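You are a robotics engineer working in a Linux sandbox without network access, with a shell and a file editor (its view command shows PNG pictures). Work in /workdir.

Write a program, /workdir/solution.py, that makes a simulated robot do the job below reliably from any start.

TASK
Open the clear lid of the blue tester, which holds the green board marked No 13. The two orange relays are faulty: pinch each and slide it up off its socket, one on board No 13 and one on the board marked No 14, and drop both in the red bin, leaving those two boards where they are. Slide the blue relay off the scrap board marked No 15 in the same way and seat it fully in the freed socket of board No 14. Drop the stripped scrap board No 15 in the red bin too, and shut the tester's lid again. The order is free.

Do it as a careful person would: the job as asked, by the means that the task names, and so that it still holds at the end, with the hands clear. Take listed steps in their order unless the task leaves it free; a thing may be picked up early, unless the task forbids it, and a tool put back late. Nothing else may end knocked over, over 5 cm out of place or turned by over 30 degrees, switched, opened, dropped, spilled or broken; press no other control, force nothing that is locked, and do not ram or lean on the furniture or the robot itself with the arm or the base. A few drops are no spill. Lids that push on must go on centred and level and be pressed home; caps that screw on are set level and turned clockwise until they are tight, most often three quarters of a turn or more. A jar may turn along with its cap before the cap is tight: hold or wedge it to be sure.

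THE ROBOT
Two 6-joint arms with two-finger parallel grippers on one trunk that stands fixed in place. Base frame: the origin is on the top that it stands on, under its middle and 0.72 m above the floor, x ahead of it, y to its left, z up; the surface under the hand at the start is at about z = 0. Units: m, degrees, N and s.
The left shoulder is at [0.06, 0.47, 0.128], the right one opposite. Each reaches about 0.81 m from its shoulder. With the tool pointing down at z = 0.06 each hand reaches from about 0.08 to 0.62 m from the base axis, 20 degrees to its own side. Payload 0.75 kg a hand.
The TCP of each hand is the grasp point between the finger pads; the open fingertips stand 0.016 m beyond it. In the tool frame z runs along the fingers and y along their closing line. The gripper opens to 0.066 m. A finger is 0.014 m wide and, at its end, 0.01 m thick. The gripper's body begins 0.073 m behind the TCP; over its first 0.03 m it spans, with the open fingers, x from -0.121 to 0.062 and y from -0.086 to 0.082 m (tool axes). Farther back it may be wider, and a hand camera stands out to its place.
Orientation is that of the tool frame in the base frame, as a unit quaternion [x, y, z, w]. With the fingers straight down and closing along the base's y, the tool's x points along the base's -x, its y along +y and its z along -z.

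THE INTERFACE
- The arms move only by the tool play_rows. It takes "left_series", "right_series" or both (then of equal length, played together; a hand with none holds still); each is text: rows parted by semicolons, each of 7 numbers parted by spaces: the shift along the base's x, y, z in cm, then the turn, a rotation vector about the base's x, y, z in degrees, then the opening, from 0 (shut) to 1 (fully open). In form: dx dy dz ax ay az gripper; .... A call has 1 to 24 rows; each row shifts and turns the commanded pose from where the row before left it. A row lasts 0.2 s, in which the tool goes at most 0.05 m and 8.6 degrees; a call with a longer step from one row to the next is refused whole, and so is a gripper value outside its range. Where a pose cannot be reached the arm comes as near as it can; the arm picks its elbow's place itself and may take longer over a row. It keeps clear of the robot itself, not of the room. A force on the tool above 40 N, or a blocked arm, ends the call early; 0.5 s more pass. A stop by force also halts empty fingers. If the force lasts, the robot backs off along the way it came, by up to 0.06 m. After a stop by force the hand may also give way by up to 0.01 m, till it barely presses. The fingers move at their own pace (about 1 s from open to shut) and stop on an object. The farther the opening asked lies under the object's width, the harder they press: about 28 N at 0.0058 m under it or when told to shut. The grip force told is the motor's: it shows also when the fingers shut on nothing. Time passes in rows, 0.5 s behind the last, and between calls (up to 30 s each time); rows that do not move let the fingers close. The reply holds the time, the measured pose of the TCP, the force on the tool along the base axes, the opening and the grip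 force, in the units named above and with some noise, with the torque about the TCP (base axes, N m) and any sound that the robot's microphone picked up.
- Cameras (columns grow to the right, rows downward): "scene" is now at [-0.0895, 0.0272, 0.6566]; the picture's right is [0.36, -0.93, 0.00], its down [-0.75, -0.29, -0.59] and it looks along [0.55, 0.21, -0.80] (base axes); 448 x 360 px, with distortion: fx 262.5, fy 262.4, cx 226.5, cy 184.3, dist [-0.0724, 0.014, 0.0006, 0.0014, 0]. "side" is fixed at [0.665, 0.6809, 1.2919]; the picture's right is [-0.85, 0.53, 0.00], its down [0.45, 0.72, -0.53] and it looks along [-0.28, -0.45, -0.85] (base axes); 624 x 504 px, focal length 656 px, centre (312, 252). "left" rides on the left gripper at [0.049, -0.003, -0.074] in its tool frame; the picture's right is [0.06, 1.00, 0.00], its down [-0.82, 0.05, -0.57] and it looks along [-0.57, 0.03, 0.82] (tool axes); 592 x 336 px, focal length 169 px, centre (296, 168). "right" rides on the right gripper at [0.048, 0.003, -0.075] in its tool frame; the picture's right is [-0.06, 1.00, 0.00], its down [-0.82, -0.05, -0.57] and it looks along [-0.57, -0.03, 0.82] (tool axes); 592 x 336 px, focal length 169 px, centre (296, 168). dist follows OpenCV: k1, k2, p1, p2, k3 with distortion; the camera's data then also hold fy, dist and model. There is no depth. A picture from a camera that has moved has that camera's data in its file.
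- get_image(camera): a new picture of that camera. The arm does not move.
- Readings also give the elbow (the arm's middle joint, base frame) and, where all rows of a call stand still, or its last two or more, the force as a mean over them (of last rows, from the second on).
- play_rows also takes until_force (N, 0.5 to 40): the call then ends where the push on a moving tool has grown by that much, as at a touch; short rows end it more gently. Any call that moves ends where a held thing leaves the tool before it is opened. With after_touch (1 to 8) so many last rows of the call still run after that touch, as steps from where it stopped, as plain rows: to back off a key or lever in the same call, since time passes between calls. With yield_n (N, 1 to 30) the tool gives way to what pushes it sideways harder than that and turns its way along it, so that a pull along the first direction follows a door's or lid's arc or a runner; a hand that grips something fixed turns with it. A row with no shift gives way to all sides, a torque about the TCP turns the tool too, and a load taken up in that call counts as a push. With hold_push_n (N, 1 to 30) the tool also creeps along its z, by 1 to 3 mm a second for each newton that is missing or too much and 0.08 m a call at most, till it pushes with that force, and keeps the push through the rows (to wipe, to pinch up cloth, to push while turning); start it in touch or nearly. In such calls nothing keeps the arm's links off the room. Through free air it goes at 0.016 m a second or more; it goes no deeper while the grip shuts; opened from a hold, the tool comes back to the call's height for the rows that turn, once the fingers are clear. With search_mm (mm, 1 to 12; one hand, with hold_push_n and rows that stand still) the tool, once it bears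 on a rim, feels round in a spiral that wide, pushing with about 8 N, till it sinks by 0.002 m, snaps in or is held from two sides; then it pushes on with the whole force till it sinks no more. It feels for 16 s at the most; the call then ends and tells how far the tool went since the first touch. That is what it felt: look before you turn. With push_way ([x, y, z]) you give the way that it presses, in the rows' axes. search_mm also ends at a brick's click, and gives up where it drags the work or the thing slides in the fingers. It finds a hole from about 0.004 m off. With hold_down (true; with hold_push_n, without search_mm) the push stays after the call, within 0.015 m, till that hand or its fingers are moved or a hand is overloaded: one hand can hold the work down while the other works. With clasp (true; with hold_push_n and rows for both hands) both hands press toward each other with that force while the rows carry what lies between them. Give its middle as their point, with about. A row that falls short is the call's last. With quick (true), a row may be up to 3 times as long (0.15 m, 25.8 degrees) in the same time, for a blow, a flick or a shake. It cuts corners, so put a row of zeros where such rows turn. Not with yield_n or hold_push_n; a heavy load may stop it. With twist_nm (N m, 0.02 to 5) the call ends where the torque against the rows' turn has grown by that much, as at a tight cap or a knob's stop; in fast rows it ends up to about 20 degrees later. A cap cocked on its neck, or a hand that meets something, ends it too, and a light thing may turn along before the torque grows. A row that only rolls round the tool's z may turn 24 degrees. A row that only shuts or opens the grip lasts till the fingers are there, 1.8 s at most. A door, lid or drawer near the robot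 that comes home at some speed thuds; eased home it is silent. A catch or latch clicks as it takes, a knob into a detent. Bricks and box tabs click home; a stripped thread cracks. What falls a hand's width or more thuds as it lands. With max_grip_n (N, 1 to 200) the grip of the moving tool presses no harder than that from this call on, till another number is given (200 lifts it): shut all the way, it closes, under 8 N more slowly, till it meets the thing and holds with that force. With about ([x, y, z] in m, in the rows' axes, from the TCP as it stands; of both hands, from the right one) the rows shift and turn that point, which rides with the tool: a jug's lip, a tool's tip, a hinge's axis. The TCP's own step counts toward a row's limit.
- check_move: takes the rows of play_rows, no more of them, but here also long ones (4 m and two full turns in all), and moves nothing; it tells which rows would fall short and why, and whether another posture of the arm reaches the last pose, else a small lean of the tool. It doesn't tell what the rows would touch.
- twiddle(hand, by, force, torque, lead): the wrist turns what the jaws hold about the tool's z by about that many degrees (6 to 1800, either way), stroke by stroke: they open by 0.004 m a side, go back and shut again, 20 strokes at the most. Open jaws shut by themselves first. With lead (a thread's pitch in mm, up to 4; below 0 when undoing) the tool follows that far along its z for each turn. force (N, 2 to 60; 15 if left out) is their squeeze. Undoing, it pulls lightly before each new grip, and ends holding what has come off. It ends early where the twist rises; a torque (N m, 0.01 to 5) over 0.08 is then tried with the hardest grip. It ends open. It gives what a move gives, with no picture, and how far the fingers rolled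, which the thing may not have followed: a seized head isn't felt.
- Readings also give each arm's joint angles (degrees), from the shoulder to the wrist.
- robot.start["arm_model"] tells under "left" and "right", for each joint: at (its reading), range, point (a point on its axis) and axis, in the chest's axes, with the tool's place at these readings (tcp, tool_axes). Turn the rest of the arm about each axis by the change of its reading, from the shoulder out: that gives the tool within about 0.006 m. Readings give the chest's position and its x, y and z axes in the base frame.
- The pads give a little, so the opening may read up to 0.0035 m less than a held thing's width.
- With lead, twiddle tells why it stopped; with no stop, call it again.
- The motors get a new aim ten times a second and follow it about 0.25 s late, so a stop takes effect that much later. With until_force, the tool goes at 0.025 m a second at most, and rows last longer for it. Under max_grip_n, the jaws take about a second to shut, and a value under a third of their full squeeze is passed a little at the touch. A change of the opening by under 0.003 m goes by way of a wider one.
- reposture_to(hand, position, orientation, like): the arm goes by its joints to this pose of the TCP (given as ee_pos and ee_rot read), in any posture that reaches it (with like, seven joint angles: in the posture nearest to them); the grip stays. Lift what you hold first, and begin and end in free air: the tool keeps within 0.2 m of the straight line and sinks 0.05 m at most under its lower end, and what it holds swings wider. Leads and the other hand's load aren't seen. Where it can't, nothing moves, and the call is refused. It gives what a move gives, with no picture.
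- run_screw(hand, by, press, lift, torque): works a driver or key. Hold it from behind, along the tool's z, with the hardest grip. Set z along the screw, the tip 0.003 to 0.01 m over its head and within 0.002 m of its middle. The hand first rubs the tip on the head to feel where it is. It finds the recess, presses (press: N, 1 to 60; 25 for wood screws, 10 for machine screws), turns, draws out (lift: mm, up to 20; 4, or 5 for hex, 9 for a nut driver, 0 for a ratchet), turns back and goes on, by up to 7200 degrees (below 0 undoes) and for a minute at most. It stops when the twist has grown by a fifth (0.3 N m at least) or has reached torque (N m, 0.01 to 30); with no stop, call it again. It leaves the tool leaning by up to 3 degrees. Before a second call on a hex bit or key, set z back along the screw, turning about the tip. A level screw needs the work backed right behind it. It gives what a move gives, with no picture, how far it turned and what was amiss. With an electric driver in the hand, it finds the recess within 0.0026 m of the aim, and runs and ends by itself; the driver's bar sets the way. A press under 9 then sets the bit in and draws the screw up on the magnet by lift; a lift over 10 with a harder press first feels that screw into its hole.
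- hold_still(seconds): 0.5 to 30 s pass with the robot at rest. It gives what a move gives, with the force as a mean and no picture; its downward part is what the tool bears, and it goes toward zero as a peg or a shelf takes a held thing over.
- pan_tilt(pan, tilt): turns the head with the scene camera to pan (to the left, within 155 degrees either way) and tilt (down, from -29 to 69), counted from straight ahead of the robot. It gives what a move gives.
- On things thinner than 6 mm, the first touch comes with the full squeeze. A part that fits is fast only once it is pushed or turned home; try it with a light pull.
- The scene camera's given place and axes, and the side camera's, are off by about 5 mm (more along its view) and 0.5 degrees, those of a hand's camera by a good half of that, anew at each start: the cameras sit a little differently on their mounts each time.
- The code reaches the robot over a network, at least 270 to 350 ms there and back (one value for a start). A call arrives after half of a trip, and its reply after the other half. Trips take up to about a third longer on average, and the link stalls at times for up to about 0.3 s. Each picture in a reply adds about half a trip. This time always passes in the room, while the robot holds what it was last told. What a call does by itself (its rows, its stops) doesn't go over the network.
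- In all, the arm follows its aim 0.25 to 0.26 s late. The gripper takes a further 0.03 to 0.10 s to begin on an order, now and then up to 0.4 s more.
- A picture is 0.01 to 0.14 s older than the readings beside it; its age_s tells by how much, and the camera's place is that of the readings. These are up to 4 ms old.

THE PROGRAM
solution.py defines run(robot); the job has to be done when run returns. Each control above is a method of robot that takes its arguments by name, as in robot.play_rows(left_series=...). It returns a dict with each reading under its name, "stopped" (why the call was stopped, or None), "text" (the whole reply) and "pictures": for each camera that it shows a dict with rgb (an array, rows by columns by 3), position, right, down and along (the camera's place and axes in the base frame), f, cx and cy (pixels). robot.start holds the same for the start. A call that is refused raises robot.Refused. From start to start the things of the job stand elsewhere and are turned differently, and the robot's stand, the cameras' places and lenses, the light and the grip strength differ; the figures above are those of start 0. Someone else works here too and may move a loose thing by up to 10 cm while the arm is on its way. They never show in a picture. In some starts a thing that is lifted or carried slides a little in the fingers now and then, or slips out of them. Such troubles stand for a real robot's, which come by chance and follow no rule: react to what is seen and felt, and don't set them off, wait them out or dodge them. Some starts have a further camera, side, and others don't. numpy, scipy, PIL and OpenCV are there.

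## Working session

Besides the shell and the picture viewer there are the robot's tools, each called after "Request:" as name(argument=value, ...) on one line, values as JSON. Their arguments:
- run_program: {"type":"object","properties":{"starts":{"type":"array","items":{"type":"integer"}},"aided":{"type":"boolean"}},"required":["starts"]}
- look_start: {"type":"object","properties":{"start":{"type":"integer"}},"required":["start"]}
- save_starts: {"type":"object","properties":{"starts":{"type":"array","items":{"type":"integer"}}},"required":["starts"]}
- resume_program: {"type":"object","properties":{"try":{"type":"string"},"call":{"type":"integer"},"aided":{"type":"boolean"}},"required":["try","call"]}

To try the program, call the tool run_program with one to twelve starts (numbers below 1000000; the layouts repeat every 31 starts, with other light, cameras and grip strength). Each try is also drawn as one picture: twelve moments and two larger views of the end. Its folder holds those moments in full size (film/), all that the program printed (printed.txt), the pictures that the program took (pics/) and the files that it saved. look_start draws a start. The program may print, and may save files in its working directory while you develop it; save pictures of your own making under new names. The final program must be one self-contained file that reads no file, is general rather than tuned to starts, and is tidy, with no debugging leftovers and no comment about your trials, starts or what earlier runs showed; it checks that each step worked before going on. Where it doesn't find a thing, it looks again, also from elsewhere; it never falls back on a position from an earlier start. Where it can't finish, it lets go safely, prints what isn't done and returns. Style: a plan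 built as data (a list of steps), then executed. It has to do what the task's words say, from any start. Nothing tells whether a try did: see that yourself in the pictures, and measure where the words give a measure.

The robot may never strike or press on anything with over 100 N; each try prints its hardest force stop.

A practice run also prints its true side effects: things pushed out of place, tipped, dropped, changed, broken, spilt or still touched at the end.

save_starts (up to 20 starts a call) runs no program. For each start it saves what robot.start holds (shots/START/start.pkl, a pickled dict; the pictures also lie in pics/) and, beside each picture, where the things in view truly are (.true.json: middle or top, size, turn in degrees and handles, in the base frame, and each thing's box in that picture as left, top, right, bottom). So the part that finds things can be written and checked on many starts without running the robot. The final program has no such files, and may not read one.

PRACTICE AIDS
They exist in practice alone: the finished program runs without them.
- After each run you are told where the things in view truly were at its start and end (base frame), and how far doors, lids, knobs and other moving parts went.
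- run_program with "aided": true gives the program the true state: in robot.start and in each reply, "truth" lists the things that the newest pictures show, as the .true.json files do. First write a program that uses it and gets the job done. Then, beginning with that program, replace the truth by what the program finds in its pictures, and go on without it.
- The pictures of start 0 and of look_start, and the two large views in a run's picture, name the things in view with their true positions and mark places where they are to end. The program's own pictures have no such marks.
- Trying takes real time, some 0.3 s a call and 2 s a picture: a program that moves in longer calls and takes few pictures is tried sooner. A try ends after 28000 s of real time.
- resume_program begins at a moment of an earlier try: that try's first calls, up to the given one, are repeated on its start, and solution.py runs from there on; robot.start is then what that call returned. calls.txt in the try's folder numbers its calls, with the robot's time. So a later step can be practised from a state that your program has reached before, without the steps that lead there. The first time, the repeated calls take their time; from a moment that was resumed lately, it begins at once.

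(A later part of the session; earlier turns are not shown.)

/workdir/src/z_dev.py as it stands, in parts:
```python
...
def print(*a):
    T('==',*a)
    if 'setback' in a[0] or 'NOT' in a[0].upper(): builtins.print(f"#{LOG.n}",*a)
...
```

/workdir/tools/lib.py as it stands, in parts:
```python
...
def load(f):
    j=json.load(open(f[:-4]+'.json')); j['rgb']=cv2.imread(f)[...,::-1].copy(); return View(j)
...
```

```bash
cd /workdir; ls runs/011_start2 runs/011_start2/pics | head -120; grep -v "TEXT" runs/011_start2/trace.txt | cut -c1-220 | head -190
```

```text
runs/011_start2:
calls.txt
film
film.png
pics
printed.txt
solution.py
trace.txt

runs/011_start2/pics:
000_left.json
000_left.png
000_right.json
000_right.png
000_scene.json
000_scene.png
000_side.json
000_side.png
004_scene.json
004_scene.png
006_left.json
006_left.png
009_scene.json
009_scene.png
011_left.json
011_left.png
015_left.json
015_left.png
016_left.json
016_left.png
018_scene.json
018_scene.png
023_left.json
023_left.png
037_left.json
037_left.png
043_left.json
043_left.png
046_left.json
046_left.png
054_left.json
054_left.png
055_scene.json
055_scene.png
059_scene.json
059_scene.png
060_left.json
060_left.png
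065_left.json
065_left.png
070_scene.json
070_scene.png
072_left.json
072_left.png
075_left.json
075_left.png
077_left.json
077_left.png
080_left.json
080_left.png
082_left.json
082_left.png
085_left.json
085_left.png
087_left.json
087_left.png
090_left.json
090_left.png
092_left.json
092_left.png
094_left.json
094_left.png
099_scene.json
099_scene.png
101_left.json
101_left.png
103_left.json
103_left.png
106_left.json
106_left.png
108_left.json
108_left.png
110_left.json
110_left.png
113_left.json
113_left.png
115_left.json
115_left.png
117_left.json
117_left.png
120_left.json
120_left.png
122_left.json
122_left.png
126_scene.json
126_scene.png
128_left.json
128_left.png
130_left.json
130_left.png
133_left.json
133_left.png
135_left.json
135_left.png
137_left.json
137_left.png
139_left.json
139_left.png
142_left.json
142_left.png
144_left.json
144_left.png
146_left.json
146_left.png
149_left.json
149_left.png
153_scene.json
153_scene.png
155_left.json
155_left.png
#0 t0 == find the boards and the bin
#3 t4  to [274.4 356.4 370.9] lean 1 err [-0.1  0.   0. ][ 0.1  0.  -0.1] op 65.9
#4 t4       truth relay[0.392, 0.422, 0.069]-90.0/0 relay[0.222, 0.152, 0.017]-90.0/0 relay[0.382, 0.152, 0.017]-90.0/0 circu[0.38, 0.1, 0.01]-90.0/0 circu[0.39, 0.37, 0.062]-90.0/0
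#5 t9  to [225.  80. 210.] lean 0 err [-0.4  2.6  2.4][ 0.1  0.1 -0.1] op 65.9
#6 t9       truth relay[0.392, 0.422, 0.069]-90.0/0 relay[0.222, 0.152, 0.017]-90.0/0 relay[0.382, 0.152, 0.017]-90.0/0 circu[0.38, 0.1, 0.01]-90.0/0 circu[0.22, 0.1, 0.01]-90.0/0
#6 t9     board 53 [232.2 101.4  -6.2][ 0.6 -2.3  0.2]
#7 t16  to [224.6  82.6 218.6] lean 2 err [ 0.1 -1.   1. ][-0.2 -0.1 -0. ] op 65.9
#8 t16       truth relay[0.392, 0.422, 0.069]-90.0/0 relay[0.222, 0.152, 0.017]-90.0/0 relay[0.382, 0.152, 0.017]-90.0/0 circu[0.38, 0.1, 0.01]-90.0/0 circu[0.22, 0.1, 0.01]-90.0/0
#9 t21  to [360. 385. 210.] lean 0 err [-0.1 -0.9  3.3][-0.2 -0.4  0. ] op 65.9
#10 t21       truth relay[0.392, 0.422, 0.069]-90.0/0 relay[0.222, 0.152, 0.017]-90.0/0 relay[0.382, 0.152, 0.017]-90.0/0 circu[0.38, 0.1, 0.01]-90.0/0 circu[0.39, 0.37, 0.062]-90.0/0
#10 t21     board 10 None
#10 t21     board 57 [389.6 375.8  52.9][ 1.7  1.8 -0.3]
#11 t34  to [360.  90. 210.] lean 0 err [-0.7  1.7  2.6][-0.   0.1 -0.2] op 65.9
#12 t34       truth relay[0.392, 0.422, 0.069]-90.0/0 relay[0.222, 0.152, 0.017]-90.0/0 relay[0.382, 0.152, 0.017]-90.0/0 circu[0.38, 0.1, 0.01]-90.0/0 circu[0.22, 0.1, 0.01]-90.0/0 circu[0.39, 0.37, 0.062]-90.0/0
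#12 t34     board 44 [388.6  95.   -1.8][-1.3 -1.2  0.4]
#13 t34       truth relay[0.392, 0.422, 0.069]-90.0/0 relay[0.222, 0.152, 0.017]-90.0/0 relay[0.382, 0.152, 0.017]-90.0/0 circu[0.38, 0.1, 0.01]-90.0/0 circu[0.22, 0.1, 0.01]-90.0/0 circu[0.39, 0.37, 0.062]-90.0/0
#13 t34     mount [ 50.7  -2.9 -77.8][-28.1 -26.5  83.5] 0.5661764705882353
#14 t34       truth relay[0.392, 0.422, 0.069]-90.0/0 relay[0.222, 0.152, 0.017]-90.0/0 relay[0.382, 0.152, 0.017]-90.0/0 circu[0.38, 0.1, 0.01]-90.0/0 circu[0.22, 0.1, 0.01]-90.0/0 circu[0.39, 0.37, 0.062]-90.0/0
#14 t34     watch_bin True 0.96 [414.5 -95.3  -0. ][-0.   0.  -4.3]
#14 t34 == open the tester's lid
#15 t47  to [364.6 371.2 287. ] lean 0 err [ 0.3 -1.   0.1][ 0.  -0.2 -0.2] op 65.9
#17 t52  to [315.  371.5 193.8] lean 15 err [0.6 0.7 2.2][-0.3  0.   0.3] op 23.5
#18 t52       truth relay[0.392, 0.422, 0.069]-90.0/0 relay[0.222, 0.152, 0.017]-90.0/0 relay[0.382, 0.152, 0.017]-90.0/0 circu[0.38, 0.1, 0.01]-90.0/0 circu[0.39, 0.37, 0.062]-90.0/0
#18 t52     board 66 [-0.7 -2.   4.5][-0.4 -0.7  0. ]
#18 t52     lid -0.5
#19 t57  to [327.6 370.5 134.6] lean 15 err [0.4 0.1 1.3][0.1 0.2 0.2] op 23.5
#22 t67  to [507.4 369.5 223.6] lean 5 err [-1.4  0.1 -0.9][0.1 0.4 0.4] op 7.6
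#23 t71  to [523.6 369.4 219.2] lean 7 err [-0.1 -0.1 -1.6][0.1 0.2 0.5] op 7.6
#25 t75  to [530.9 369.4 278.7] lean 3 err [ 1.9 -0.9 -4.2][ 0.2  0.3 -0.3] op 23.7
#26 t77  to [530.9 369.4 278.7] lean 3 err [ 1.7 -1.2 -4.4][ 0.1  0.4 -0.1] op 23.7
#27 t77       truth relay[0.392, 0.422, 0.069]-90.0/0 relay[0.222, 0.152, 0.017]-90.0/0 relay[0.382, 0.152, 0.017]-90.0/0 circu[0.38, 0.1, 0.01]-90.0/0 circu[0.39, 0.37, 0.062]-90.0/0
#27 t77     board 44 [-6.8 -2.4 -1.3][0.3 0.  1.2]
#27 t77     lid 85.0
#28 t82  to [355.4 365.9 287. ] lean 0 err [-1.6  0.3  2.2][-0.1 -0.6  0.1] op 23.7
#28 t82 == drop the relay of board No 13 in the bin
#30 t89  to [349.4 417.8 125.9] lean 42 err [-1.7  1.  -0.5][-0.1  0.2  0.1] op 23.7
#32 t91       truth relay[0.392, 0.422, 0.069]-90.0/0 relay[0.222, 0.152, 0.017]-90.0/0 relay[0.382, 0.152, 0.017]-90.0/0 circu[0.38, 0.1, 0.01]-90.0/0 circu[0.39, 0.37, 0.062]-90.0/0
#32 t91     board 40 [ 5.4 -2.8  4.3][-0.8  0.3 -2.4]
#33 t95  to [380.8 416.8  99.9] lean 42 err [ 0.6 -0.1  0.4][ 0.  -0.2  0.3] op 55.7
#34 t95       truth relay[0.392, 0.422, 0.069]-90.0/0 relay[0.222, 0.152, 0.017]-90.0/0 relay[0.382, 0.152, 0.017]-90.0/0 circu[0.38, 0.1, 0.01]-90.0/0 circu[0.39, 0.37, 0.062]-90.0/0
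#34 t95     board 37 [-1.5 -0.6 -0.5][-0.   0.2 -0.2]
#35 t99  to [396.4 415.8  81.3] lean 42 err [-0.3 -0.4 -0.6][-0.4  0.2 -0.3] op 55.7
#37 t103  to [397.2 415.5  85.9] lean 42 err [0.4 0.1 1.5][-0.1 -0.1  0.2] op 30.9
#38 t105  to [397.2 415.5  90.9] lean 42 err [-0.7  0.6  1. ][ 0.1 -0.2  0.4] op 30.9
#39 t107  to [397.2 415.5  99.9] lean 42 err [-1.1 -0.1  0.3][-0.1 -0.1 -0.1] op 30.9
#40 t107       truth relay[0.391, 0.421, 0.087]-90.0/0 relay[0.222, 0.152, 0.017]-90.0/0 relay[0.382, 0.152, 0.017]-90.0/0 circu[0.38, 0.1, 0.01]-90.0/0 circu[0.39, 0.37, 0.062]-90.0/0
#40 t107     board 44 [ 0.1  0.2 -0.4][-0.1  0.1 -0.1]
#41 t107       truth relay[0.391, 0.421, 0.087]-90.0/0 relay[0.222, 0.152, 0.017]-90.0/0 relay[0.382, 0.152, 0.017]-90.0/0 circu[0.38, 0.1, 0.01]-90.0/0 circu[0.39, 0.37, 0.062]-90.0/0
#41 t107     watch_bin False 0.99 [414.5 -95.3  -0. ][-0.   0.  -4.3]
#43 t117  to [364.7 -91.5 190. ] lean 32 err [ 1.3  0.7 -3.2][0.4 0.  0.2] op 30.9
#44 t117       truth relay[0.358, -0.09, 0.179]-98.0/35 relay[0.222, 0.152, 0.017]-90.0/0 relay[0.382, 0.152, 0.017]-90.0/0 circu[0.38, 0.1, 0.01]-90.0/0 circu[0.22, 0.1, 0.01]-90.0/0
#44 t117     watch_bin False 1.10 [414.5 -95.3  -0. ][-0.   0.  -4.3]
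#45 t117       truth relay[0.358, -0.091, 0.179]-98.0/35 relay[0.222, 0.152, 0.017]-90.0/0 relay[0.382, 0.152, 0.017]-90.0/0 circu[0.38, 0.1, 0.01]-90.0/0 circu[0.22, 0.1, 0.01]-90.0/0
#45 t117     see_bin 0.0104 1.07 [ 421.1 -100.6    0. ][ 0.   0.  -4.2]
#46 t121  to [371.3 -97.  110. ] lean 26 err [ 0.9  0.4 -4.9][0.5 0.  0. ] op 30.9
#48 t126  to [ 431.1 -101.4  210. ] lean 46 err [ 0.3 -1.9  0.9][-0.2 -0.1 -0. ] op 42.9
#49 t126       truth relay[0.325, -0.067, 0.02]148.0/90 relay[0.222, 0.152, 0.017]-90.0/0 relay[0.382, 0.152, 0.017]-90.0/0 circu[0.38, 0.1, 0.01]-90.0/0
#49 t126     see_bin 0.0000 0.84 [ 409.4 -101.2    0. ][ 0.   0.  -3.7]
#49 t126 ==   setback: the relay does not show in the bin
#51 t131  to [408.  -66.7 251.6] lean 46 err [  2.1  -3.  -15.3][1.  0.4 0.1] op 65.9
#52 t133  to [410.1 -69.7 236.3] lean 45 err [ 0.4 -0.2  0.7][-0.1 -0.1  0. ] op 65.9
#53 t133       truth relay[0.325, -0.067, 0.02]148.0/90 relay[0.222, 0.152, 0.017]-90.0/0 relay[0.382, 0.152, 0.017]-90.0/0 circu[0.38, 0.1, 0.01]-90.0/0
#54 t136  to [360.  -69.9 210. ] lean 30 err [ 0.5  0.1 -0.9][-0.1  0.  -0.3] op 65.9
#55 t136       truth relay[0.325, -0.067, 0.02]148.0/90 relay[0.222, 0.152, 0.017]-90.0/0 relay[0.382, 0.152, 0.017]-90.0/0 circu[0.38, 0.1, 0.01]-90.0/0 circu[0.22, 0.1, 0.01]-90.0/0
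#56 t141  to [230. 150. 210.] lean 0 err [ 0.8 -5.2 -3.6][-0.   0.3 -0. ] op 65.9
#57 t141       truth relay[0.325, -0.067, 0.02]148.0/90 relay[0.222, 0.152, 0.017]-90.0/0 relay[0.382, 0.152, 0.017]-90.0/0 circu[0.38, 0.1, 0.01]-90.0/0 circu[0.22, 0.1, 0.01]-90.0/0 circu[0.39, 0.37, 0.062]-90.0/0
#58 t145  to [360. 150. 210.] lean 0 err [-0.6 -0.2  1.1][-0.2 -0.5 -0.3] op 65.9
#59 t145       truth relay[0.325, -0.067, 0.02]148.0/90 relay[0.222, 0.152, 0.017]-90.0/0 relay[0.382, 0.152, 0.017]-90.0/0 circu[0.38, 0.1, 0.01]-90.0/0 circu[0.22, 0.1, 0.01]-90.0/0 circu[0.39, 0.37, 0.062]-90.0/0
#60 t149  to [230. 300. 210.] lean 0 err [ 2.4 -2.8  0.7][-0.1 -0.2 -0.3] op 65.9
#61 t149       truth relay[0.325, -0.067, 0.02]148.0/90 relay[0.222, 0.152, 0.017]-90.0/0 relay[0.382, 0.152, 0.017]-90.0/0 circu[0.38, 0.1, 0.01]-90.0/0 circu[0.39, 0.37, 0.062]-90.0/0 circu[0.22, 0.1, 0.01]-90.0/0
#62 t154  to [360. 300. 210.] lean 0 err [-1.4 -0.7  1.7][-0.2 -0.4 -0.3] op 65.9
#63 t154       truth relay[0.325, -0.067, 0.02]148.0/90 relay[0.222, 0.152, 0.017]-90.0/0 relay[0.382, 0.152, 0.017]-90.0/0 circu[0.38, 0.1, 0.01]-90.0/0 circu[0.39, 0.37, 0.062]-90.0/0 circu[0.22, 0.1, 0.01]-90.0/0
#64 t158  to [230. 450. 210.] lean 0 err [ 2.  -1.7  2. ][-0.4 -0.8 -0.3] op 65.9
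#65 t158       truth relay[0.325, -0.067, 0.02]148.0/90 relay[0.222, 0.152, 0.017]-90.0/0 relay[0.382, 0.152, 0.017]-90.0/0 circu[0.38, 0.1, 0.01]-90.0/0 circu[0.39, 0.37, 0.062]-90.0/0
#66 t162  to [360. 450. 210.] lean 0 err [-2.2 -0.3  1.7][ 0.1 -0.5 -0.3] op 65.9
#67 t162       truth relay[0.325, -0.067, 0.02]148.0/90 relay[0.222, 0.152, 0.017]-90.0/0 relay[0.382, 0.152, 0.017]-90.0/0 circu[0.38, 0.1, 0.01]-90.0/0 circu[0.39, 0.37, 0.062]-90.0/0
#68 t168  to [230.   0. 210.] lean 0 err [ 1.2 -0.1  1.3][-0.4 -0.1 -0. ] op 65.9
#69 t168       truth relay[0.325, -0.067, 0.02]148.0/90 relay[0.222, 0.152, 0.017]-90.0/0 relay[0.382, 0.152, 0.017]-90.0/0 circu[0.38, 0.1, 0.01]-90.0/0 circu[0.22, 0.1, 0.01]-90.0/0
#70 t172  to [360.   0. 210.] lean 14 err [-0.6 -0.2 -0.6][-0.2  0.1 -0.1] op 65.9
#71 t172       truth relay[0.325, -0.067, 0.02]148.0/90 relay[0.222, 0.152, 0.017]-90.0/0 relay[0.382, 0.152, 0.017]-90.0/0 circu[0.38, 0.1, 0.01]-90.0/0 circu[0.22, 0.1, 0.01]-90.0/0
#71 t172     stray None
#72 t176  to [ 419.3 -101.8  210. ] lean 44 err [-1.   0.8 -0.9][ 0.1  0.  -0. ] op 65.9
#73 t176       truth relay[0.325, -0.067, 0.02]148.0/90 relay[0.222, 0.152, 0.017]-90.0/0 relay[0.382, 0.152, 0.017]-90.0/0 circu[0.38, 0.1, 0.01]-90.0/0
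#73 t176     see_bin 0.0000 0.96 [ 409.9 -100.4    0. ][ 0.   0.  -3.7]
#73 t176 ==   setback: the relay does not show in the bin
#75 t181  to [396.4 -66.  252.7] lean 44 err [  2.4  -3.1 -15.5][1.  0.5 0.2] op 65.9
#76 t183  to [398.8 -69.1 237.3] lean 43 err [0.  0.1 0.6][ 0.1 -0.   0. ] op 65.9
#77 t183       truth relay[0.325, -0.067, 0.02]148.0/90 relay[0.222, 0.152, 0.017]-90.0/0 relay[0.382, 0.152, 0.017]-90.0/0 circu[0.38, 0.1, 0.01]-90.0/0
#78 t186  to [360. -69. 210.] lean 30 err [ 0.5 -0.3 -0.5][-0.3  0.1  0.1] op 65.9
#79 t186       truth relay[0.325, -0.067, 0.02]148.0/90 relay[0.222, 0.152, 0.017]-90.0/0 relay[0.382, 0.152, 0.017]-90.0/0 circu[0.38, 0.1, 0.01]-90.0/0 circu[0.22, 0.1, 0.01]-90.0/0
#80 t192  to [230. 150. 210.] lean 0 err [ 1.7 -5.  -4.3][ 0.1  0.3 -0.2] op 65.9
#81 t192       truth relay[0.325, -0.067, 0.02]148.0/90 relay[0.222, 0.152, 0.017]-90.0/0 relay[0.382, 0.152, 0.017]-90.0/0 circu[0.38, 0.1, 0.01]-90.0/0 circu[0.22, 0.1, 0.01]-90.0/0 circu[0.39, 0.37, 0.062]-90.0/0
#82 t196  to [360. 150. 210.] lean 0 err [-0.1 -0.3  1.3][-0.2 -0.3 -0.1] op 65.9
#83 t196       truth relay[0.325, -0.067, 0.02]148.0/90 relay[0.222, 0.152, 0.017]-90.0/0 relay[0.382, 0.152, 0.017]-90.0/0 circu[0.38, 0.1, 0.01]-90.0/0 circu[0.22, 0.1, 0.01]-90.0/0 circu[0.39, 0.37, 0.062]-90.0/0
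#84 t200  to [230. 300. 210.] lean 0 err [ 1.7 -2.9  0.2][-0.5 -0.2 -0.3] op 65.9
#85 t200       truth relay[0.325, -0.067, 0.02]148.0/90 relay[0.222, 0.152, 0.017]-90.0/0 relay[0.382, 0.152, 0.017]-90.0/0 circu[0.38, 0.1, 0.01]-90.0/0 circu[0.39, 0.37, 0.062]-90.0/0 circu[0.22, 0.1, 0.01]-90.0/0
#86 t204  to [360. 300. 210.] lean 0 err [-1.  -0.9  0.6][-0.2 -0.5 -0.1] op 65.9
#87 t204       truth relay[0.325, -0.067, 0.02]148.0/90 relay[0.222, 0.152, 0.017]-90.0/0 relay[0.382, 0.152, 0.017]-90.0/0 circu[0.38, 0.1, 0.01]-90.0/0 circu[0.39, 0.37, 0.062]-90.0/0 circu[0.22, 0.1, 0.01]-90.0/0
#88 t208  to [230. 450. 210.] lean 0 err [ 3.6 -1.2  2.5][-0.5 -1.  -0.1] op 65.9
#89 t208       truth relay[0.325, -0.067, 0.02]148.0/90 relay[0.222, 0.152, 0.017]-90.0/0 relay[0.382, 0.152, 0.017]-90.0/0 circu[0.38, 0.1, 0.01]-90.0/0 circu[0.39, 0.37, 0.062]-90.0/0
#90 t212  to [360. 450. 210.] lean 0 err [-0.9  0.4  1.3][-0.  -0.5 -0.4] op 65.9
#91 t212       truth relay[0.325, -0.067, 0.02]148.0/90 relay[0.222, 0.152, 0.017]-90.0/0 relay[0.382, 0.152, 0.017]-90.0/0 circu[0.38, 0.1, 0.01]-90.0/0 circu[0.39, 0.37, 0.062]-90.0/0
#92 t218  to [230.   0. 210.] lean 0 err [ 1.2 -0.8  1. ][-0.2 -0.1 -0.1] op 65.9
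#93 t218       truth relay[0.325, -0.067, 0.02]148.0/90 relay[0.222, 0.152, 0.017]-90.0/0 relay[0.382, 0.152, 0.017]-90.0/0 circu[0.38, 0.1, 0.01]-90.0/0 circu[0.22, 0.1, 0.01]-90.0/0
#94 t222  to [360.   0. 210.] lean 14 err [ 0.  -1.7  0.2][-0.3 -0.2 -0.2] op 65.9
#95 t222       truth relay[0.325, -0.067, 0.02]148.0/90 relay[0.222, 0.152, 0.017]-90.0/0 relay[0.382, 0.152, 0.017]-90.0/0 circu[0.38, 0.1, 0.01]-90.0/0 circu[0.22, 0.1, 0.01]-90.0/0
#95 t222     stray None
#96 t227  to [ 419.9 -101.   210. ] lean 44 err [0.3 0.9 0.7][-0.1 -0.  -0. ] op 65.9
#97 t227       truth relay[0.325, -0.067, 0.02]148.0/90 relay[0.222, 0.152, 0.017]-90.0/0 relay[0.382, 0.152, 0.017]-90.0/0 circu[0.38, 0.1, 0.01]-90.0/0
#97 t227     see_bin 0.0000 0.98 [ 409.9 -101.2    0. ][ 0.   0.  -3.9]
#97 t227 ==   setback: the relay does not show in the bin
#99 t232  to [398.  -64.9 253.8] lean 44 err [  1.7  -2.6 -16.7][ 1.4  0.8 -0.1] op 65.9
#100 t234  to [399.7 -67.5 237.2] lean 43 err [-0.2  0.3 -0.1][-0.   0.   0.1] op 65.9
#101 t234       truth relay[0.325, -0.067, 0.02]148.0/90 relay[0.222, 0.152, 0.017]-90.0/0 relay[0.382, 0.152, 0.017]-90.0/0 circu[0.38, 0.1, 0.01]-90.0/0
#102 t237  to [360.  -67.2 210. ] lean 28 err [-0.5 -0.4  0.9][-0.4 -0.  -0.1] op 65.9
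#103 t237       truth relay[0.325, -0.067, 0.02]148.0/90 relay[0.222, 0.152, 0.017]-90.0/0 relay[0.382, 0.152, 0.017]-90.0/0 circu[0.38, 0.1, 0.01]-90.0/0 circu[0.22, 0.1, 0.01]-90.0/0
#104 t242  to [230. 150. 210.] lean 0 err [ 2.2 -4.5 -3.1][-0.1  0.3 -0. ] op 65.9
#105 t242       truth relay[0.325, -0.067, 0.02]148.0/90 relay[0.222, 0.152, 0.017]-90.0/0 relay[0.382, 0.152, 0.017]-90.0/0 circu[0.38, 0.1, 0.01]-90.0/0 circu[0.22, 0.1, 0.01]-90.0/0 circu[0.39, 0.37, 0.062]-90.0/0
#106 t246  to [360. 150. 210.] lean 0 err [-0.1 -0.4 -0.1][-0.4 -0.2 -0.4] op 65.9
#107 t246       truth relay[0.325, -0.067, 0.02]148.0/90 relay[0.222, 0.152, 0.017]-90.0/0 relay[0.382, 0.152, 0.017]-90.0/0 circu[0.38, 0.1, 0.01]-90.0/0 circu[0.22, 0.1, 0.01]-90.0/0 circu[0.39, 0.37, 0.062]-90.0/0
#108 t251  to [230. 300. 210.] lean 0 err [ 2.2 -3.5 -0.3][-0.4 -0.5 -0.3] op 65.9
#109 t251       truth relay[0.325, -0.067, 0.02]148.0/90 relay[0.222, 0.152, 0.017]-90.0/0 relay[0.382, 0.152, 0.017]-90.0/0 circu[0.38, 0.1, 0.01]-90.0/0 circu[0.39, 0.37, 0.062]-90.0/0 circu[0.22, 0.1, 0.01]-90.0/0
#110 t255  to [360. 300. 210.] lean 0 err [-1.6 -1.   0.8][-0.5 -0.4 -0.3] op 65.9
#111 t255       truth relay[0.325, -0.067, 0.02]148.0/90 relay[0.222, 0.152, 0.017]-90.0/0 relay[0.382, 0.152, 0.017]-90.0/0 circu[0.38, 0.1, 0.01]-90.0/0 circu[0.39, 0.37, 0.062]-90.0/0 circu[0.22, 0.1, 0.01]-90.0/0
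#112 t259  to [230. 450. 210.] lean 0 err [ 2.1 -1.5  2. ][-0.1 -0.7 -0.3] op 65.9
#113 t259       truth relay[0.325, -0.067, 0.02]148.0/90 relay[0.222, 0.152, 0.017]-90.0/0 relay[0.382, 0.152, 0.017]-90.0/0 circu[0.38, 0.1, 0.01]-90.0/0 circu[0.39, 0.37, 0.062]-90.0/0
#114 t263  to [360. 450. 210.] lean 0 err [-2.9 -1.6  1.4][-0.2 -0.3 -0.3] op 65.9
#115 t263       truth relay[0.325, -0.067, 0.02]148.0/90 relay[0.222, 0.152, 0.017]-90.0/0 relay[0.382, 0.152, 0.017]-90.0/0 circu[0.38, 0.1, 0.01]-90.0/0 circu[0.39, 0.37, 0.062]-90.0/0
#116 t269  to [230.   0. 210.] lean 0 err [ 1.3 -0.9  1.1][-0.2 -0.1  0.1] op 65.9
#117 t269       truth relay[0.325, -0.067, 0.02]148.0/90 relay[0.222, 0.152, 0.017]-90.0/0 relay[0.382, 0.152, 0.017]-90.0/0 circu[0.38, 0.1, 0.01]-90.0/0 circu[0.22, 0.1, 0.01]-90.0/0
#118 t273  to [360.   0. 210.] lean 14 err [-0.7  0.  -1.1][ 0.2  0.1 -0.2] op 65.9
#119 t273       truth relay[0.325, -0.067, 0.02]148.0/90 relay[0.222, 0.152, 0.017]-90.0/0 relay[0.382, 0.152, 0.017]-90.0/0 circu[0.38, 0.1, 0.01]-90.0/0 circu[0.22, 0.1, 0.01]-90.0/0
#119 t273     stray None
#120 t278  to [ 419.9 -101.9  210. ] lean 44 err [-1.2  0.7 -1.4][ 0.3  0.4 -0.2] op 65.9
#121 t278       truth relay[0.325, -0.067, 0.02]148.0/90 relay[0.222, 0.152, 0.017]-90.0/0 relay[0.382, 0.152, 0.017]-90.0/0 circu[0.38, 0.1, 0.01]-90.0/0
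#121 t278     see_bin 0.0000 0.99 [ 410.  -100.8    0. ][ 0.   0.  -3.9]
#121 t278 ==   setback: the relay does not show in the bin
#123 t282  to [397.1 -66.3 252.5] lean 44 err [  1.5  -2.4 -15.1][ 1.3  0.8 -0.1] op 65.9
#124 t284  to [398.6 -68.7 237.4] lean 42 err [0.4 0.  0.8][ 0.1 -0.1  0.1] op 65.9
#125 t284       truth relay[0.325, -0.067, 0.02]148.0/90 relay[0.222, 0.152, 0.017]-90.0/0 relay[0.382, 0.152, 0.017]-90.0/0 circu[0.38, 0.1, 0.01]-90.0/0
#126 t288  to [360.  -68.7 210. ] lean 30 err [ 0.9 -0.2 -1.2][-0.2 -0.  -0.1] op 65.9
#127 t288       truth relay[0.325, -0.067, 0.02]148.0/90 relay[0.222, 0.152, 0.017]-90.0/0 relay[0.382, 0.152, 0.017]-90.0/0 circu[0.38, 0.1, 0.01]-90.0/0 circu[0.22, 0.1, 0.01]-90.0/0
#128 t292  to [230. 150. 210.] lean 0 err [ 2.  -4.8 -4.7][-0.2  0.3  0.2] op 65.9
#129 t292       truth relay[0.325, -0.067, 0.02]148.0/90 relay[0.222, 0.152, 0.017]-90.0/0 relay[0.382, 0.152, 0.017]-90.0/0 circu[0.38, 0.1, 0.01]-90.0/0 circu[0.22, 0.1, 0.01]-90.0/0 circu[0.39, 0.37, 0.062]-90.0/0
#130 t297  to [360. 150. 210.] lean 0 err [-0.3 -0.5  0.6][-0.2 -0.2 -0.1] op 65.9
#131 t297       truth relay[0.325, -0.067, 0.02]148.0/90 relay[0.222, 0.152, 0.017]-90.0/0 relay[0.382, 0.152, 0.017]-90.0/0 circu[0.38, 0.1, 0.01]-90.0/0 circu[0.22, 0.1, 0.01]-90.0/0 circu[0.39, 0.37, 0.062]-90.0/0
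#132 t301  to [230. 300. 210.] lean 0 err [ 2.1 -3.5  1.1][-0.5 -0.2 -0.3] op 65.9
#133 t301       truth relay[0.325, -0.067, 0.02]148.0/90 relay[0.222, 0.152, 0.017]-90.0/0 relay[0.382, 0.152, 0.017]-90.0/0 circu[0.38, 0.1, 0.01]-90.0/0 circu[0.39, 0.37, 0.062]-90.0/0 circu[0.22, 0.1, 0.01]-90.0/0
#134 t305  to [360. 300. 210.] lean 0 err [-0.9 -0.4  1.1][-0.2 -0.5 -0.1] op 65.9
#135 t305       truth relay[0.325, -0.067, 0.02]148.0/90 relay[0.222, 0.152, 0.017]-90.0/0 relay[0.382, 0.152, 0.017]-90.0/0 circu[0.38, 0.1, 0.01]-90.0/0 circu[0.39, 0.37, 0.062]-90.0/0 circu[0.22, 0.1, 0.01]-90.0/0
#136 t309  to [230. 450. 210.] lean 0 err [ 3.1 -2.2  1.7][-0.4 -0.9 -0.1] op 65.9
#137 t309       truth relay[0.325, -0.067, 0.02]148.0/90 relay[0.222, 0.152, 0.017]-90.0/0 relay[0.382, 0.152, 0.017]-90.0/0 circu[0.38, 0.1, 0.01]-90.0/0 circu[0.39, 0.37, 0.062]-90.0/0
#138 t313  to [360. 450. 210.] lean 0 err [-0.5 -0.6  0.8][-0.  -0.4 -0.4] op 65.9
#139 t313       truth relay[0.325, -0.067, 0.02]148.0/90 relay[0.222, 0.152, 0.017]-90.0/0 relay[0.382, 0.152, 0.017]-90.0/0 circu[0.38, 0.1, 0.01]-90.0/0 circu[0.39, 0.37, 0.062]-90.0/0
#140 t319  to [230.   0. 210.] lean 0 err [ 1.9 -0.7  0.7][-0.2 -0.1 -0. ] op 65.9
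#141 t319       truth relay[0.325, -0.067, 0.02]148.0/90 relay[0.222, 0.152, 0.017]-90.0/0 relay[0.382, 0.152, 0.017]-90.0/0 circu[0.38, 0.1, 0.01]-90.0/0 circu[0.22, 0.1, 0.01]-90.0/0
#141 t319     stray [222. 129.  52.][-51.5  31.3  61.2]
#142 t324  to [222. 129. 142.] lean 25 err [ 1.8 -1.2  0.9][-0.3 -0.1 -0.1] op 65.9
#143 t324       truth relay[0.325, -0.067, 0.02]148.0/90 relay[0.222, 0.152, 0.017]-90.0/0 relay[0.382, 0.152, 0.017]-90.0/0 circu[0.38, 0.1, 0.01]-90.0/0 circu[0.22, 0.1, 0.01]-90.0/0 circu[0.39, 0.37, 0.062]-90.0/0
#144 t329  to [235.1 149.   79.9] lean 3 err [-0.  -1.8  0.7][-0.3 -0.1  0. ] op 65.9
#146 t330       truth relay[0.325, -0.067, 0.02]148.0/90 relay[0.222, 0.152, 0.017]-90.0/0 relay[0.382, 0.152, 0.017]-90.0/0 circu[0.38, 0.1, 0.01]-90.0/0 circu[0.22, 0.1, 0.01]-90.0/0 circu[0.39, 0.37, 0.062]-90.0/0
#147 t333  to [226.1 150.3  47.4] lean 4 err [1.1 0.2 0.4][-0.2 -0.1  0.2] op 65.9
#148 t333       truth relay[0.325, -0.067, 0.02]148.0/90 relay[0.222, 0.152, 0.017]-90.0/0 relay[0.382, 0.152, 0.017]-90.0/0 circu[0.38, 0.1, 0.01]-90.0/0 circu[0.22, 0.1, 0.01]-90.0/0 circu[0.39, 0.37, 0.062]-90.0/0
#149 t336  to [228.2 148.9  22. ] lean 2 err [-0.1 -0.1 -0.8][-0.1  0.2 -0.2] op 65.9
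#151 t340  to [228.3 148.4  25.4] lean 2 err [ 0.2 -1.2 -2.2][-0.   0.   0.1] op 39.1
#152 t342  to [228.3 148.4  30.4] lean 2 err [-0.3 -0.2 -3.2][0.3 0.2 0.1] op 30.8
#153 t345  to [228.3 148.4  39.4] lean 2 err [-0.5  0.2 -1.7][0.3 0.1 0. ] op 30.8
#154 t345       truth relay[0.325, -0.067, 0.02]148.0/90 relay[0.221, 0.151, 0.032]-91.0/0 relay[0.382, 0.152, 0.017]-90.0/0 circu[0.38, 0.1, 0.01]-90.0/0 circu[0.219, 0.099, 0.01]-91.0/0 circu[0.39, 0.37, 0.062]-90.0/0
#154 t345     watch_bin False 0.96 [ 410.  -100.8    0. ][ 0.   0.  -3.9]
#155 t351  to [360.1 -97.4 190. ] lean 34 err [-1.7  1.4  1.6][ 0.4  0.2 -0.3] op 30.8
#156 t351       truth relay[0.325, -0.067, 0.02]148.0/90 relay[0.357, -0.096, 0.185]-99.0/33 relay[0.382, 0.152, 0.017]-90.0/0 circu[0.38, 0.1, 0.01]-90.0/0 circu[0.219, 0.099, 0.01]-91.0/0
#156 t351     watch_bin False 1.08 [ 410.  -100.8    0. ][ 0.   0.  -3.9]
#157 t351       truth relay[0.325, -0.067, 0.02]148.0/90 relay[0.357, -0.096, 0.185]-99.0/33 relay[0.382, 0.152, 0.017]-90.0/0 circu[0.38, 0.1, 0.01]-90.0/0 circu[0.219, 0.099, 0.01]-91.0/0
#157 t351     see_bin 0.0076 1.17 [ 412. -100.    0.][ 0.   0.  -4.3]
#158 t355  to [362.1 -96.3 110. ] lean 26 err [-0.2  1.1 -4.4][ 0.6  0.2 -0. ] op 30.8
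#160 t360  to [ 421.9 -100.8  210. ] lean 44 err [-2.  -0.1  0.2][ 0.1  0.3 -0.2] op 42.9
#161 t360       truth relay[0.325, -0.067, 0.02]122.0/90 relay[0.447, -0.068, 0.029]100.0/90 relay[0.382, 0.152, 0.017]-90.0/0 circu[0.38, 0.1, 0.01]-90.0/0
#161 t360     see_bin 0.0021 0.93 [ 410.  -100.6    0. ][ 0.   0.  -3.5]
#161 t360 == shut the tester's lid
#162 t366  to [360.1 365.2 287. ] lean 0 err [-0.9 -1.5 -0.2][-0.  -0.3 -0.2] op 42.9
#164 t371  to [534.5 359.7 276.8] lean 5 err [-2.1 -1.7  2.7][-0.1 -0.2 -0.2] op 24.2
#165 t371       truth relay[0.325, -0.067, 0.02]122.0/90 relay[0.447, -0.068, 0.029]100.0/90 relay[0.382, 0.152, 0.017]-90.0/0 circu[0.38, 0.1, 0.01]-90.0/0 circu[0.39, 0.37, 0.062]-90.0/0
#165 t371     board 38 [-2.   5.3 -4.2][ 0.6 -0.4  2.9]
#165 t371     lid 84.5
#166 t376  to [521.7 369.7 217.8] lean 7 err [-0.3  0.5  0.4][ 0.4 -0.   0.2] op 24.2
#169 t386  to [328.1 366.1 147. ] lean 14 err [4.9 3.4 1.2][ 0.7 -1.2 -0.6] op 7.5
#170 t390  to [320.5 366.  132.1] lean 15 err [7.6 2.9 7.5][ 0.4 -2.3 -0.5] op 7.5
#172 t395  to [306.7 365.8 193.8] lean 15 err [-3.3 -2.3  1.3][-0.8 -0.4  0.1] op 23.9
#173 t397  to [306.7 365.8 193.8] lean 15 err [-2.2 -1.3  1.3][-0.6 -0.1  0.1] op 23.9
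#174 t397       truth relay[0.325, -0.067, 0.02]122.0/90 relay[0.447, -0.068, 0.029]100.0/90 relay[0.382, 0.152, 0.017]-90.0/0 circu[0.38, 0.1, 0.01]-90.0/0 circu[0.39, 0.37, 0.062]-90.0/0 circu[0.219, 0.099, 0.01]-91.0/
```

```bash
cd /workdir; grep -v "TEXT\|truth\| to \[" runs/011_start6/trace.txt | cut -c1-160 | head -70; ls runs/011_start6/pics | grep png | tr '\n' ' '
```

```text
#0 t0 == find the boards and the bin
#6 t8     board 12 None
#6 t8     board 67 [389.8 427.8  51.9][ 2.2 -0.4  1.9]
#8 t24     board 76 [226.1 145.3  -1. ][-1.6 -0.9  1.8]
#12 t35     board 51 [380.3 153.9  -0.2][ 0.3 -0.   1.8]
#13 t35     mount [ 48.4  -1.8 -74.4][-28.1 -26.5  83.7] 0.6503496503496503
#14 t35     watch_bin True 0.85 [204.4 -65.9  -0. ][ 0.   0.  -6.4]
#14 t35 == open the tester's lid
#18 t53     board 66 [-1.   5.8 -1.2][ 0.7  0.8 -0.1]
#18 t53     lid 0.0
#27 t77     board 68 [-4.4 -9.1 -0.3][1.1 1.  0.9]
#27 t77     lid 83.0
#28 t81 == drop the relay of board No 13 in the bin
#31 t89     board 66 [3.1 3.4 5.9][-2.2 -0.7 -2.3]
#34 t95     board 53 [-1.6 -2.1 -0.5][-0.2  0.3 -0.3]
#43 t112     board 52 [-0.8  1.4  0. ][-0.1  0.  -0.1]
#44 t112     watch_bin False 0.77 [204.4 -65.9  -0. ][ 0.   0.  -6.4]
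#47 t122     watch_bin False 0.80 [204.4 -65.9  -0. ][ 0.   0.  -6.4]
#48 t122     see_bin 0.0193 0.59 [208.6 -64.8   0. ][ 0.   0.  -4.1]
#52 t130     see_bin 0.0002 1.02 [204.7 -66.5   0. ][ 0.   0.  -4.2]
#52 t130 ==   setback: the relay does not show in the bin
#74 t174     stray None
#76 t178     see_bin 0.0003 1.07 [204.9 -66.6   0. ][ 0.   0.  -4.1]
#76 t178 ==   setback: the relay does not show in the bin
#92 t208     stray [224.2 247.9  53.1][ 31.  -44.8 105. ]
#108 t239     watch_bin False 0.77 [204.9 -66.6   0. ][ 0.   0.  -4.1]
#110 t244     watch_bin False 0.77 [204.9 -66.6   0. ][ 0.   0.  -4.1]
#111 t244     see_bin 0.0216 1.02 [205.2 -64.2   0. ][ 0.   0.  -4.1]
#115 t253     see_bin 0.0018 1.02 [205.3 -67.1   0. ][ 0.   0.  -4.1]
#115 t253 == shut the tester's lid
#119 t264     board 57 [-2.7  6.7 -1.8][ 2.1 -0.3  2.8]
#119 t264     lid 84.0
#128 t289     board 65 [3.8 9.7 1.2][-0.5 -0.3 -0.9]
#128 t289     lid 0.5
#129 t294 == drop the relay of board No 14 in the bin
#132 t301     board 74 [ 1.9 -0.9 -0.1][-0.5 -1.1 -0.6]
#132 t301 ==   setback: no orange relay shows on board No 14
#154 t345     stray None
#156 t348     see_bin 0.0018 0.97 [199.3 -70.1   0. ][ 0.   0.  -4.1]
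#156 t348 ==   setback: the relay does not show in the bin
#178 t391     stray None
#180 t395     see_bin 0.0018 1.03 [199.1 -70.4   0. ][ 0.  0. -4.]
#180 t395 ==   setback: the relay does not show in the bin
#202 t437     stray None
#204 t441     see_bin 0.0018 0.96 [198.9 -70.1   0. ][ 0.   0.  -4.1]
#204 t441 ==   setback: the relay does not show in the bin
#226 t484     stray None
#228 t488     see_bin 0.0018 0.96 [198.9 -70.    0. ][ 0.   0.  -4.1]
#228 t488 ==   setback: the relay does not show in the bin
#250 t530     stray None
#252 t534     see_bin 0.0018 0.98 [199.2 -70.4   0. ][ 0.   0.  -4.1]
#252 t534 ==   setback: the relay does not show in the bin
#252 t534 == NOT DONE: drop the relay of board No 14 in the bin
000_left.png 000_right.png 000_scene.png 000_side.png 004_scene.png 006_left.png 009_left.png 012_scene.png 014_left.png 015_left.png 017_scene.png 022_left.png 035_left.png 040_left.png 044_left.png 056_left.png 057_scene.png 061_scene.png 062_left.png 067_left.png 071_scene.png 073_left.png 076_left.png 078_left.png 081_left.png 083_left.png 085_left.png 088_left.png 091_left.png 093_left.png 095_left.png 100_scene.png 102_left.png 104_left.png 107_left.png 109_left.png 111_left.png 114_left.png 116_left.png 120_left.png 122_left.png 132_scene.png 134_scene.png 135_left.png 139_left.png 144_left.png 154_left.png 159_left.png 164_scene.png 166_left.png 168_left.png 170_left.png 172_left.png 175_left.png 177_left.png 179_left.png 181_left.png 184_left.png 186_left.png 190_scene.png 192_left.png 194_left.png 196_left.png 198_left.png 201_left.png 203_left.png 205_left.png 207_left.png 209_left.png 212_left.png 216_scene.png 218_left.png 220_left.png 222_left.png 224_left.png 226_left.png 229_left.png 231_left.png 233_left.png 235_left.png 237_left.png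 242_scene.png 244_left.png 246_left.png 248_left.png 250_left.png 252_left.png 254_left.png 257_left.png 259_left.png 261_left.png 263_left.png 267_scene.png 269_left.png 271_left.png 273_left.png 275_left.png 277_left.png 279_left.png 282_left.png 284_left.png 286_left.png 288_left.png 
```

```bash
cd /workdir; cat runs/011_start2/calls.txt | sed -n 44,52p | cut -c1-150; ls runs/011_start2/pics | grep png | tr '\n' ' '; cat tools/m.py
```

```text
44 116.9 s get_image
45 117.8 s get_image
46 120.8 s play_rows
47 122.3 s play_rows
48 125.5 s play_rows
49 125.8 s get_image
50 128.1 s play_rows
51 130.8 s play_rows
52 132.7 s play_rows
000_left.png 000_right.png 000_scene.png 000_side.png 004_scene.png 006_left.png 009_scene.png 011_left.png 015_left.png 016_left.png 018_scene.png 023_left.png 037_left.png 043_left.png 046_left.png 054_left.png 055_scene.png 059_scene.png 060_left.png 065_left.png 070_scene.png 072_left.png 075_left.png 077_left.png 080_left.png 082_left.png 085_left.png 087_left.png 090_left.png 092_left.png 094_left.png 099_scene.png 101_left.png 103_left.png 106_left.png 108_left.png 110_left.png 113_left.png 115_left.png 117_left.png 120_left.png 122_left.png 126_scene.png 128_left.png 130_left.png 133_left.png 135_left.png 137_left.png 139_left.png 142_left.png 144_left.png 146_left.png 149_left.png 153_scene.png 155_left.png 157_left.png 159_left.png 162_left.png 164_left.png 166_left.png 168_left.png 171_left.png 173_left.png 176_left.png 178_left.png 185_scene.png 187_scene.png 188_left.png 192_left.png 197_left.png 207_left.png 211_left.png 216_scene.png 218_left.png 220_left.png 222_left.png 224_left.png 226_left.png 228_left.png 231_left.png 233_left.png 235_left.png 237_left.png 241_scene.png 243_left.png 245_left.png 247_left.png 249_left.png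 251_left.png 253_left.png 256_left.png 258_left.png 260_left.png 262_left.png 266_scene.png 268_left.png 270_left.png 272_left.png 274_left.png 276_left.png 278_left.png 281_left.png 283_left.png 285_left.png 287_left.png 291_scene.png 293_left.png 295_left.png 297_left.png 299_left.png 301_left.png 303_left.png 305_left.png 308_left.png 310_left.png 312_left.png 316_scene.png 318_left.png 320_left.png 322_left.png 324_left.png 326_left.png 328_left.png 330_left.png 333_left.png 335_left.png 337_left.png import sys, cv2, numpy as np, os
# m.py out cols scale files...
out=sys.argv[1]; n=int(sys.argv[2]); sc=float(sys.argv[3]); ims=[]
for f in sys.argv[4:]:
    crop=None
    if '@' in f: f,c=f.split('@'); crop=[int(a) for a in c.split(',')]
    im=cv2.imread(f)
    if crop: im=im[crop[1]:crop[3],crop[0]:crop[2]]
    im=cv2.resize(im,None,fx=sc,fy=sc,interpolation=cv2.INTER_CUBIC)
    cv2.putText(im,os.path.basename(f)[:-4],(5,15),0,0.5,(0,255,255),1); ims.append(im)
H=max(i.shape[0] for i in ims); W=max(i.shape[1] for i in ims)
ims=[cv2.copyMakeBorder(i,0,H-i.shape[0],0,W-i.shape[1],0) for i in ims]
while len(ims)%n: ims.append(ims[0]*0)
cv2.imwrite(out,np.vstack([np.hstack(ims[k:k+n]) for k in range(0,len(ims),n)]))
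```

```bash
cd /workdir; a=runs/011_start2/pics; b=runs/011_start6/pics; python3 tools/m.py view/a.png 3 1 $a/060_left.png $a/065_left.png $a/192_left.png $b/062_left.png $b/067_left.png $b/139_left.png $a/070_scene.png $b/071_scene.png $b/164_scene.png
```

```text
(no output)
```

View /workdir/view/a.png

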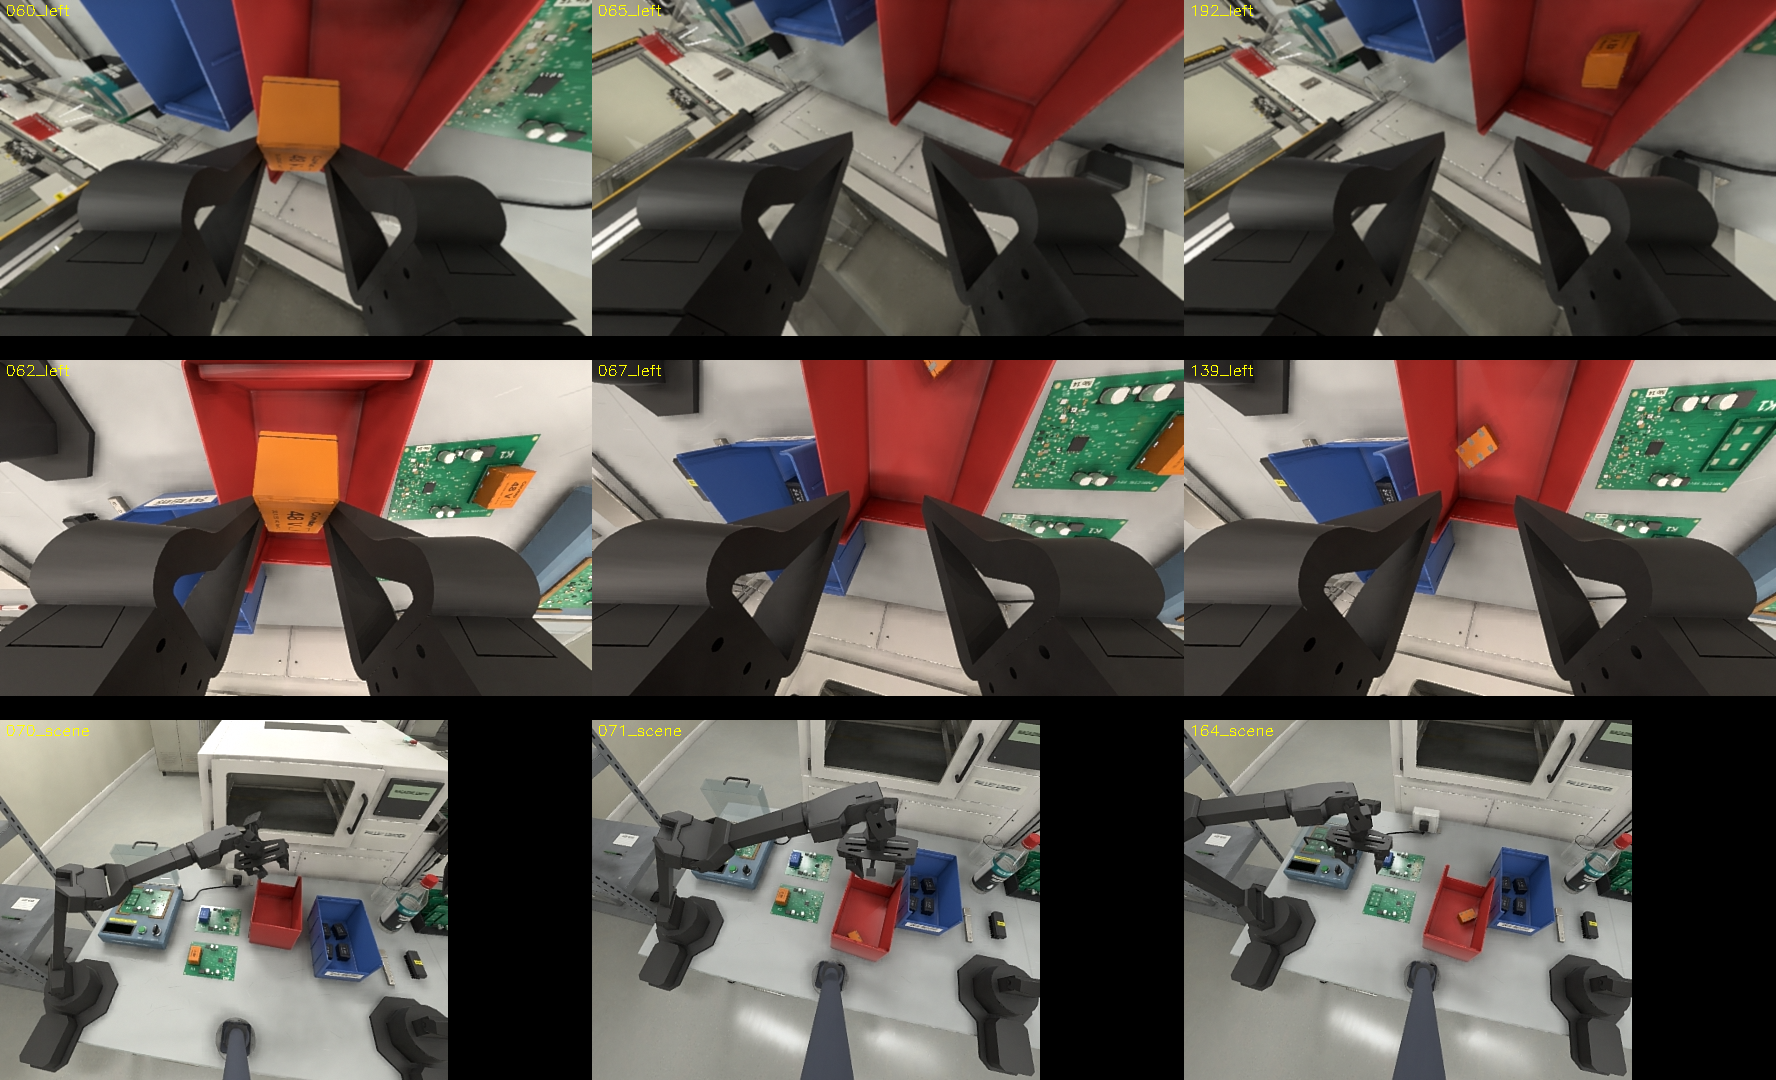

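```bash
cd /workdir; cat tools/lib.py; ls shots | head -50 | tr '\n' ' '; ls shots/2 shots/2/pics; python3 -c "
import json;d=json.load(open('shots/2/pics/000_scene.true.json'));print(type(d));print(json.dumps(d)[:1500])"
```

```text
import sys,json,glob,cv2,numpy as np
sys.path.insert(0,'/workdir/tools')
from sol import *
np.set_printoptions(precision=1,suppress=True,linewidth=200)
def load(f):
    j=json.load(open(f[:-4]+'.json')); j['rgb']=cv2.imread(f)[...,::-1].copy(); return View(j)
def draw(view,solids,sc=3,col=(255,0,255),im=None):
    if im is None: im=cv2.resize(view.rgb[...,::-1].astype(np.uint8),None,fx=sc,fy=sc,interpolation=cv2.INTER_CUBIC)
    for s in solids:
        p=(view.project(s)+0.5)*sc-0.5
        for a in range(8):
            for b in (1,2,4):
                if not a&b: cv2.line(im,tuple(np.int32(p[a]*16)),tuple(np.int32(p[a|b]*16)),col,1,cv2.LINE_AA,4)
    return im
def box(lo,hi): lo=np.array(lo); hi=np.array(hi); return (lo+hi)/2+CORNERS*(hi-lo)/2
0 1 10 11 12 13 14 15 16 17 18 19 2 20 21 22 23 24 25 26 27 28 29 3 30 31 32 33 34 35 36 37 38 39 4 5 6 7 8 9 shots/2:
pics
start.pkl

shots/2/pics:
000_left.json
000_left.png
000_left.true.json
000_right.json
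000_right.png
000_right.true.json
000_scene.json
000_scene.png
000_scene.true.json
000_side.json
000_side.png
000_side.true.json
<class 'dict'>
{"time_s": 0.0, "things": [{"name": "tester lid", "centre": [0.386, 0.37, 0.089], "handles": [[0.327, 0.37, 0.132]], "moves": "turns", "axis": [0.0, 1.0, 0.0], "pivot": [0.471, 0.37, 0.064], "now": -0.0, "shut_open": [0.0, 85.0], "box": [106, 154, 178, 202]}, {"name": "relay", "centre": [0.392, 0.422, 0.069], "size": [0.032, 0.05, 0.03], "yaw": -90.0, "tilt": 0, "foot_top_z": [0.054, 0.084], "box": [123, 169, 138, 184]}, {"name": "reject bin", "centre": [0.406, -0.095, 0.063], "size": [0.15, 0.235, 0.125], "yaw": 85.0, "tilt": 0, "foot_top_z": [0.0, 0.125], "handles": [[0.52, -0.104, 0.065]], "box": [248, 151, 302, 230]}, {"name": "relay", "centre": [0.222, 0.152, 0.017], "size": [0.032, 0.05, 0.03], "yaw": -90.0, "tilt": 0, "foot_top_z": [0.002, 0.032], "box": [188, 226, 202, 245]}, {"name": "relay", "centre": [0.382, 0.152, 0.017], "size": [0.032, 0.05, 0.03], "yaw": -90.0, "tilt": 0, "foot_top_z": [0.002, 0.032], "box": [198, 187, 210, 203]}, {"name": "relay socket of board No 14", "top": [0.222, 0.152, 0.002], "size": [0.034, 0.052], "yaw": -90.0}, {"name": "circuit board", "centre": [0.38, 0.1, 0.01], "size": [0.158, 0.118, 0.02], "yaw": -90.0, "tilt": 0, "foot_top_z": [0.0, 0.02], "box": [195, 185, 242, 216]}, {"name": "lid", "centre": [0.43, -0.52, 0.236], "size": [0.035, 0.035, 0.022], "yaw": -90.0, "tilt": 0, "foot_top_z": [0.225, 0.247], "box": [422, 154, 439, 167]}, {"name": "deionised water bottle", "centre": [0.43, -0.52, 0.122], "size": [0.076, 0.076, 0.243], "y
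```

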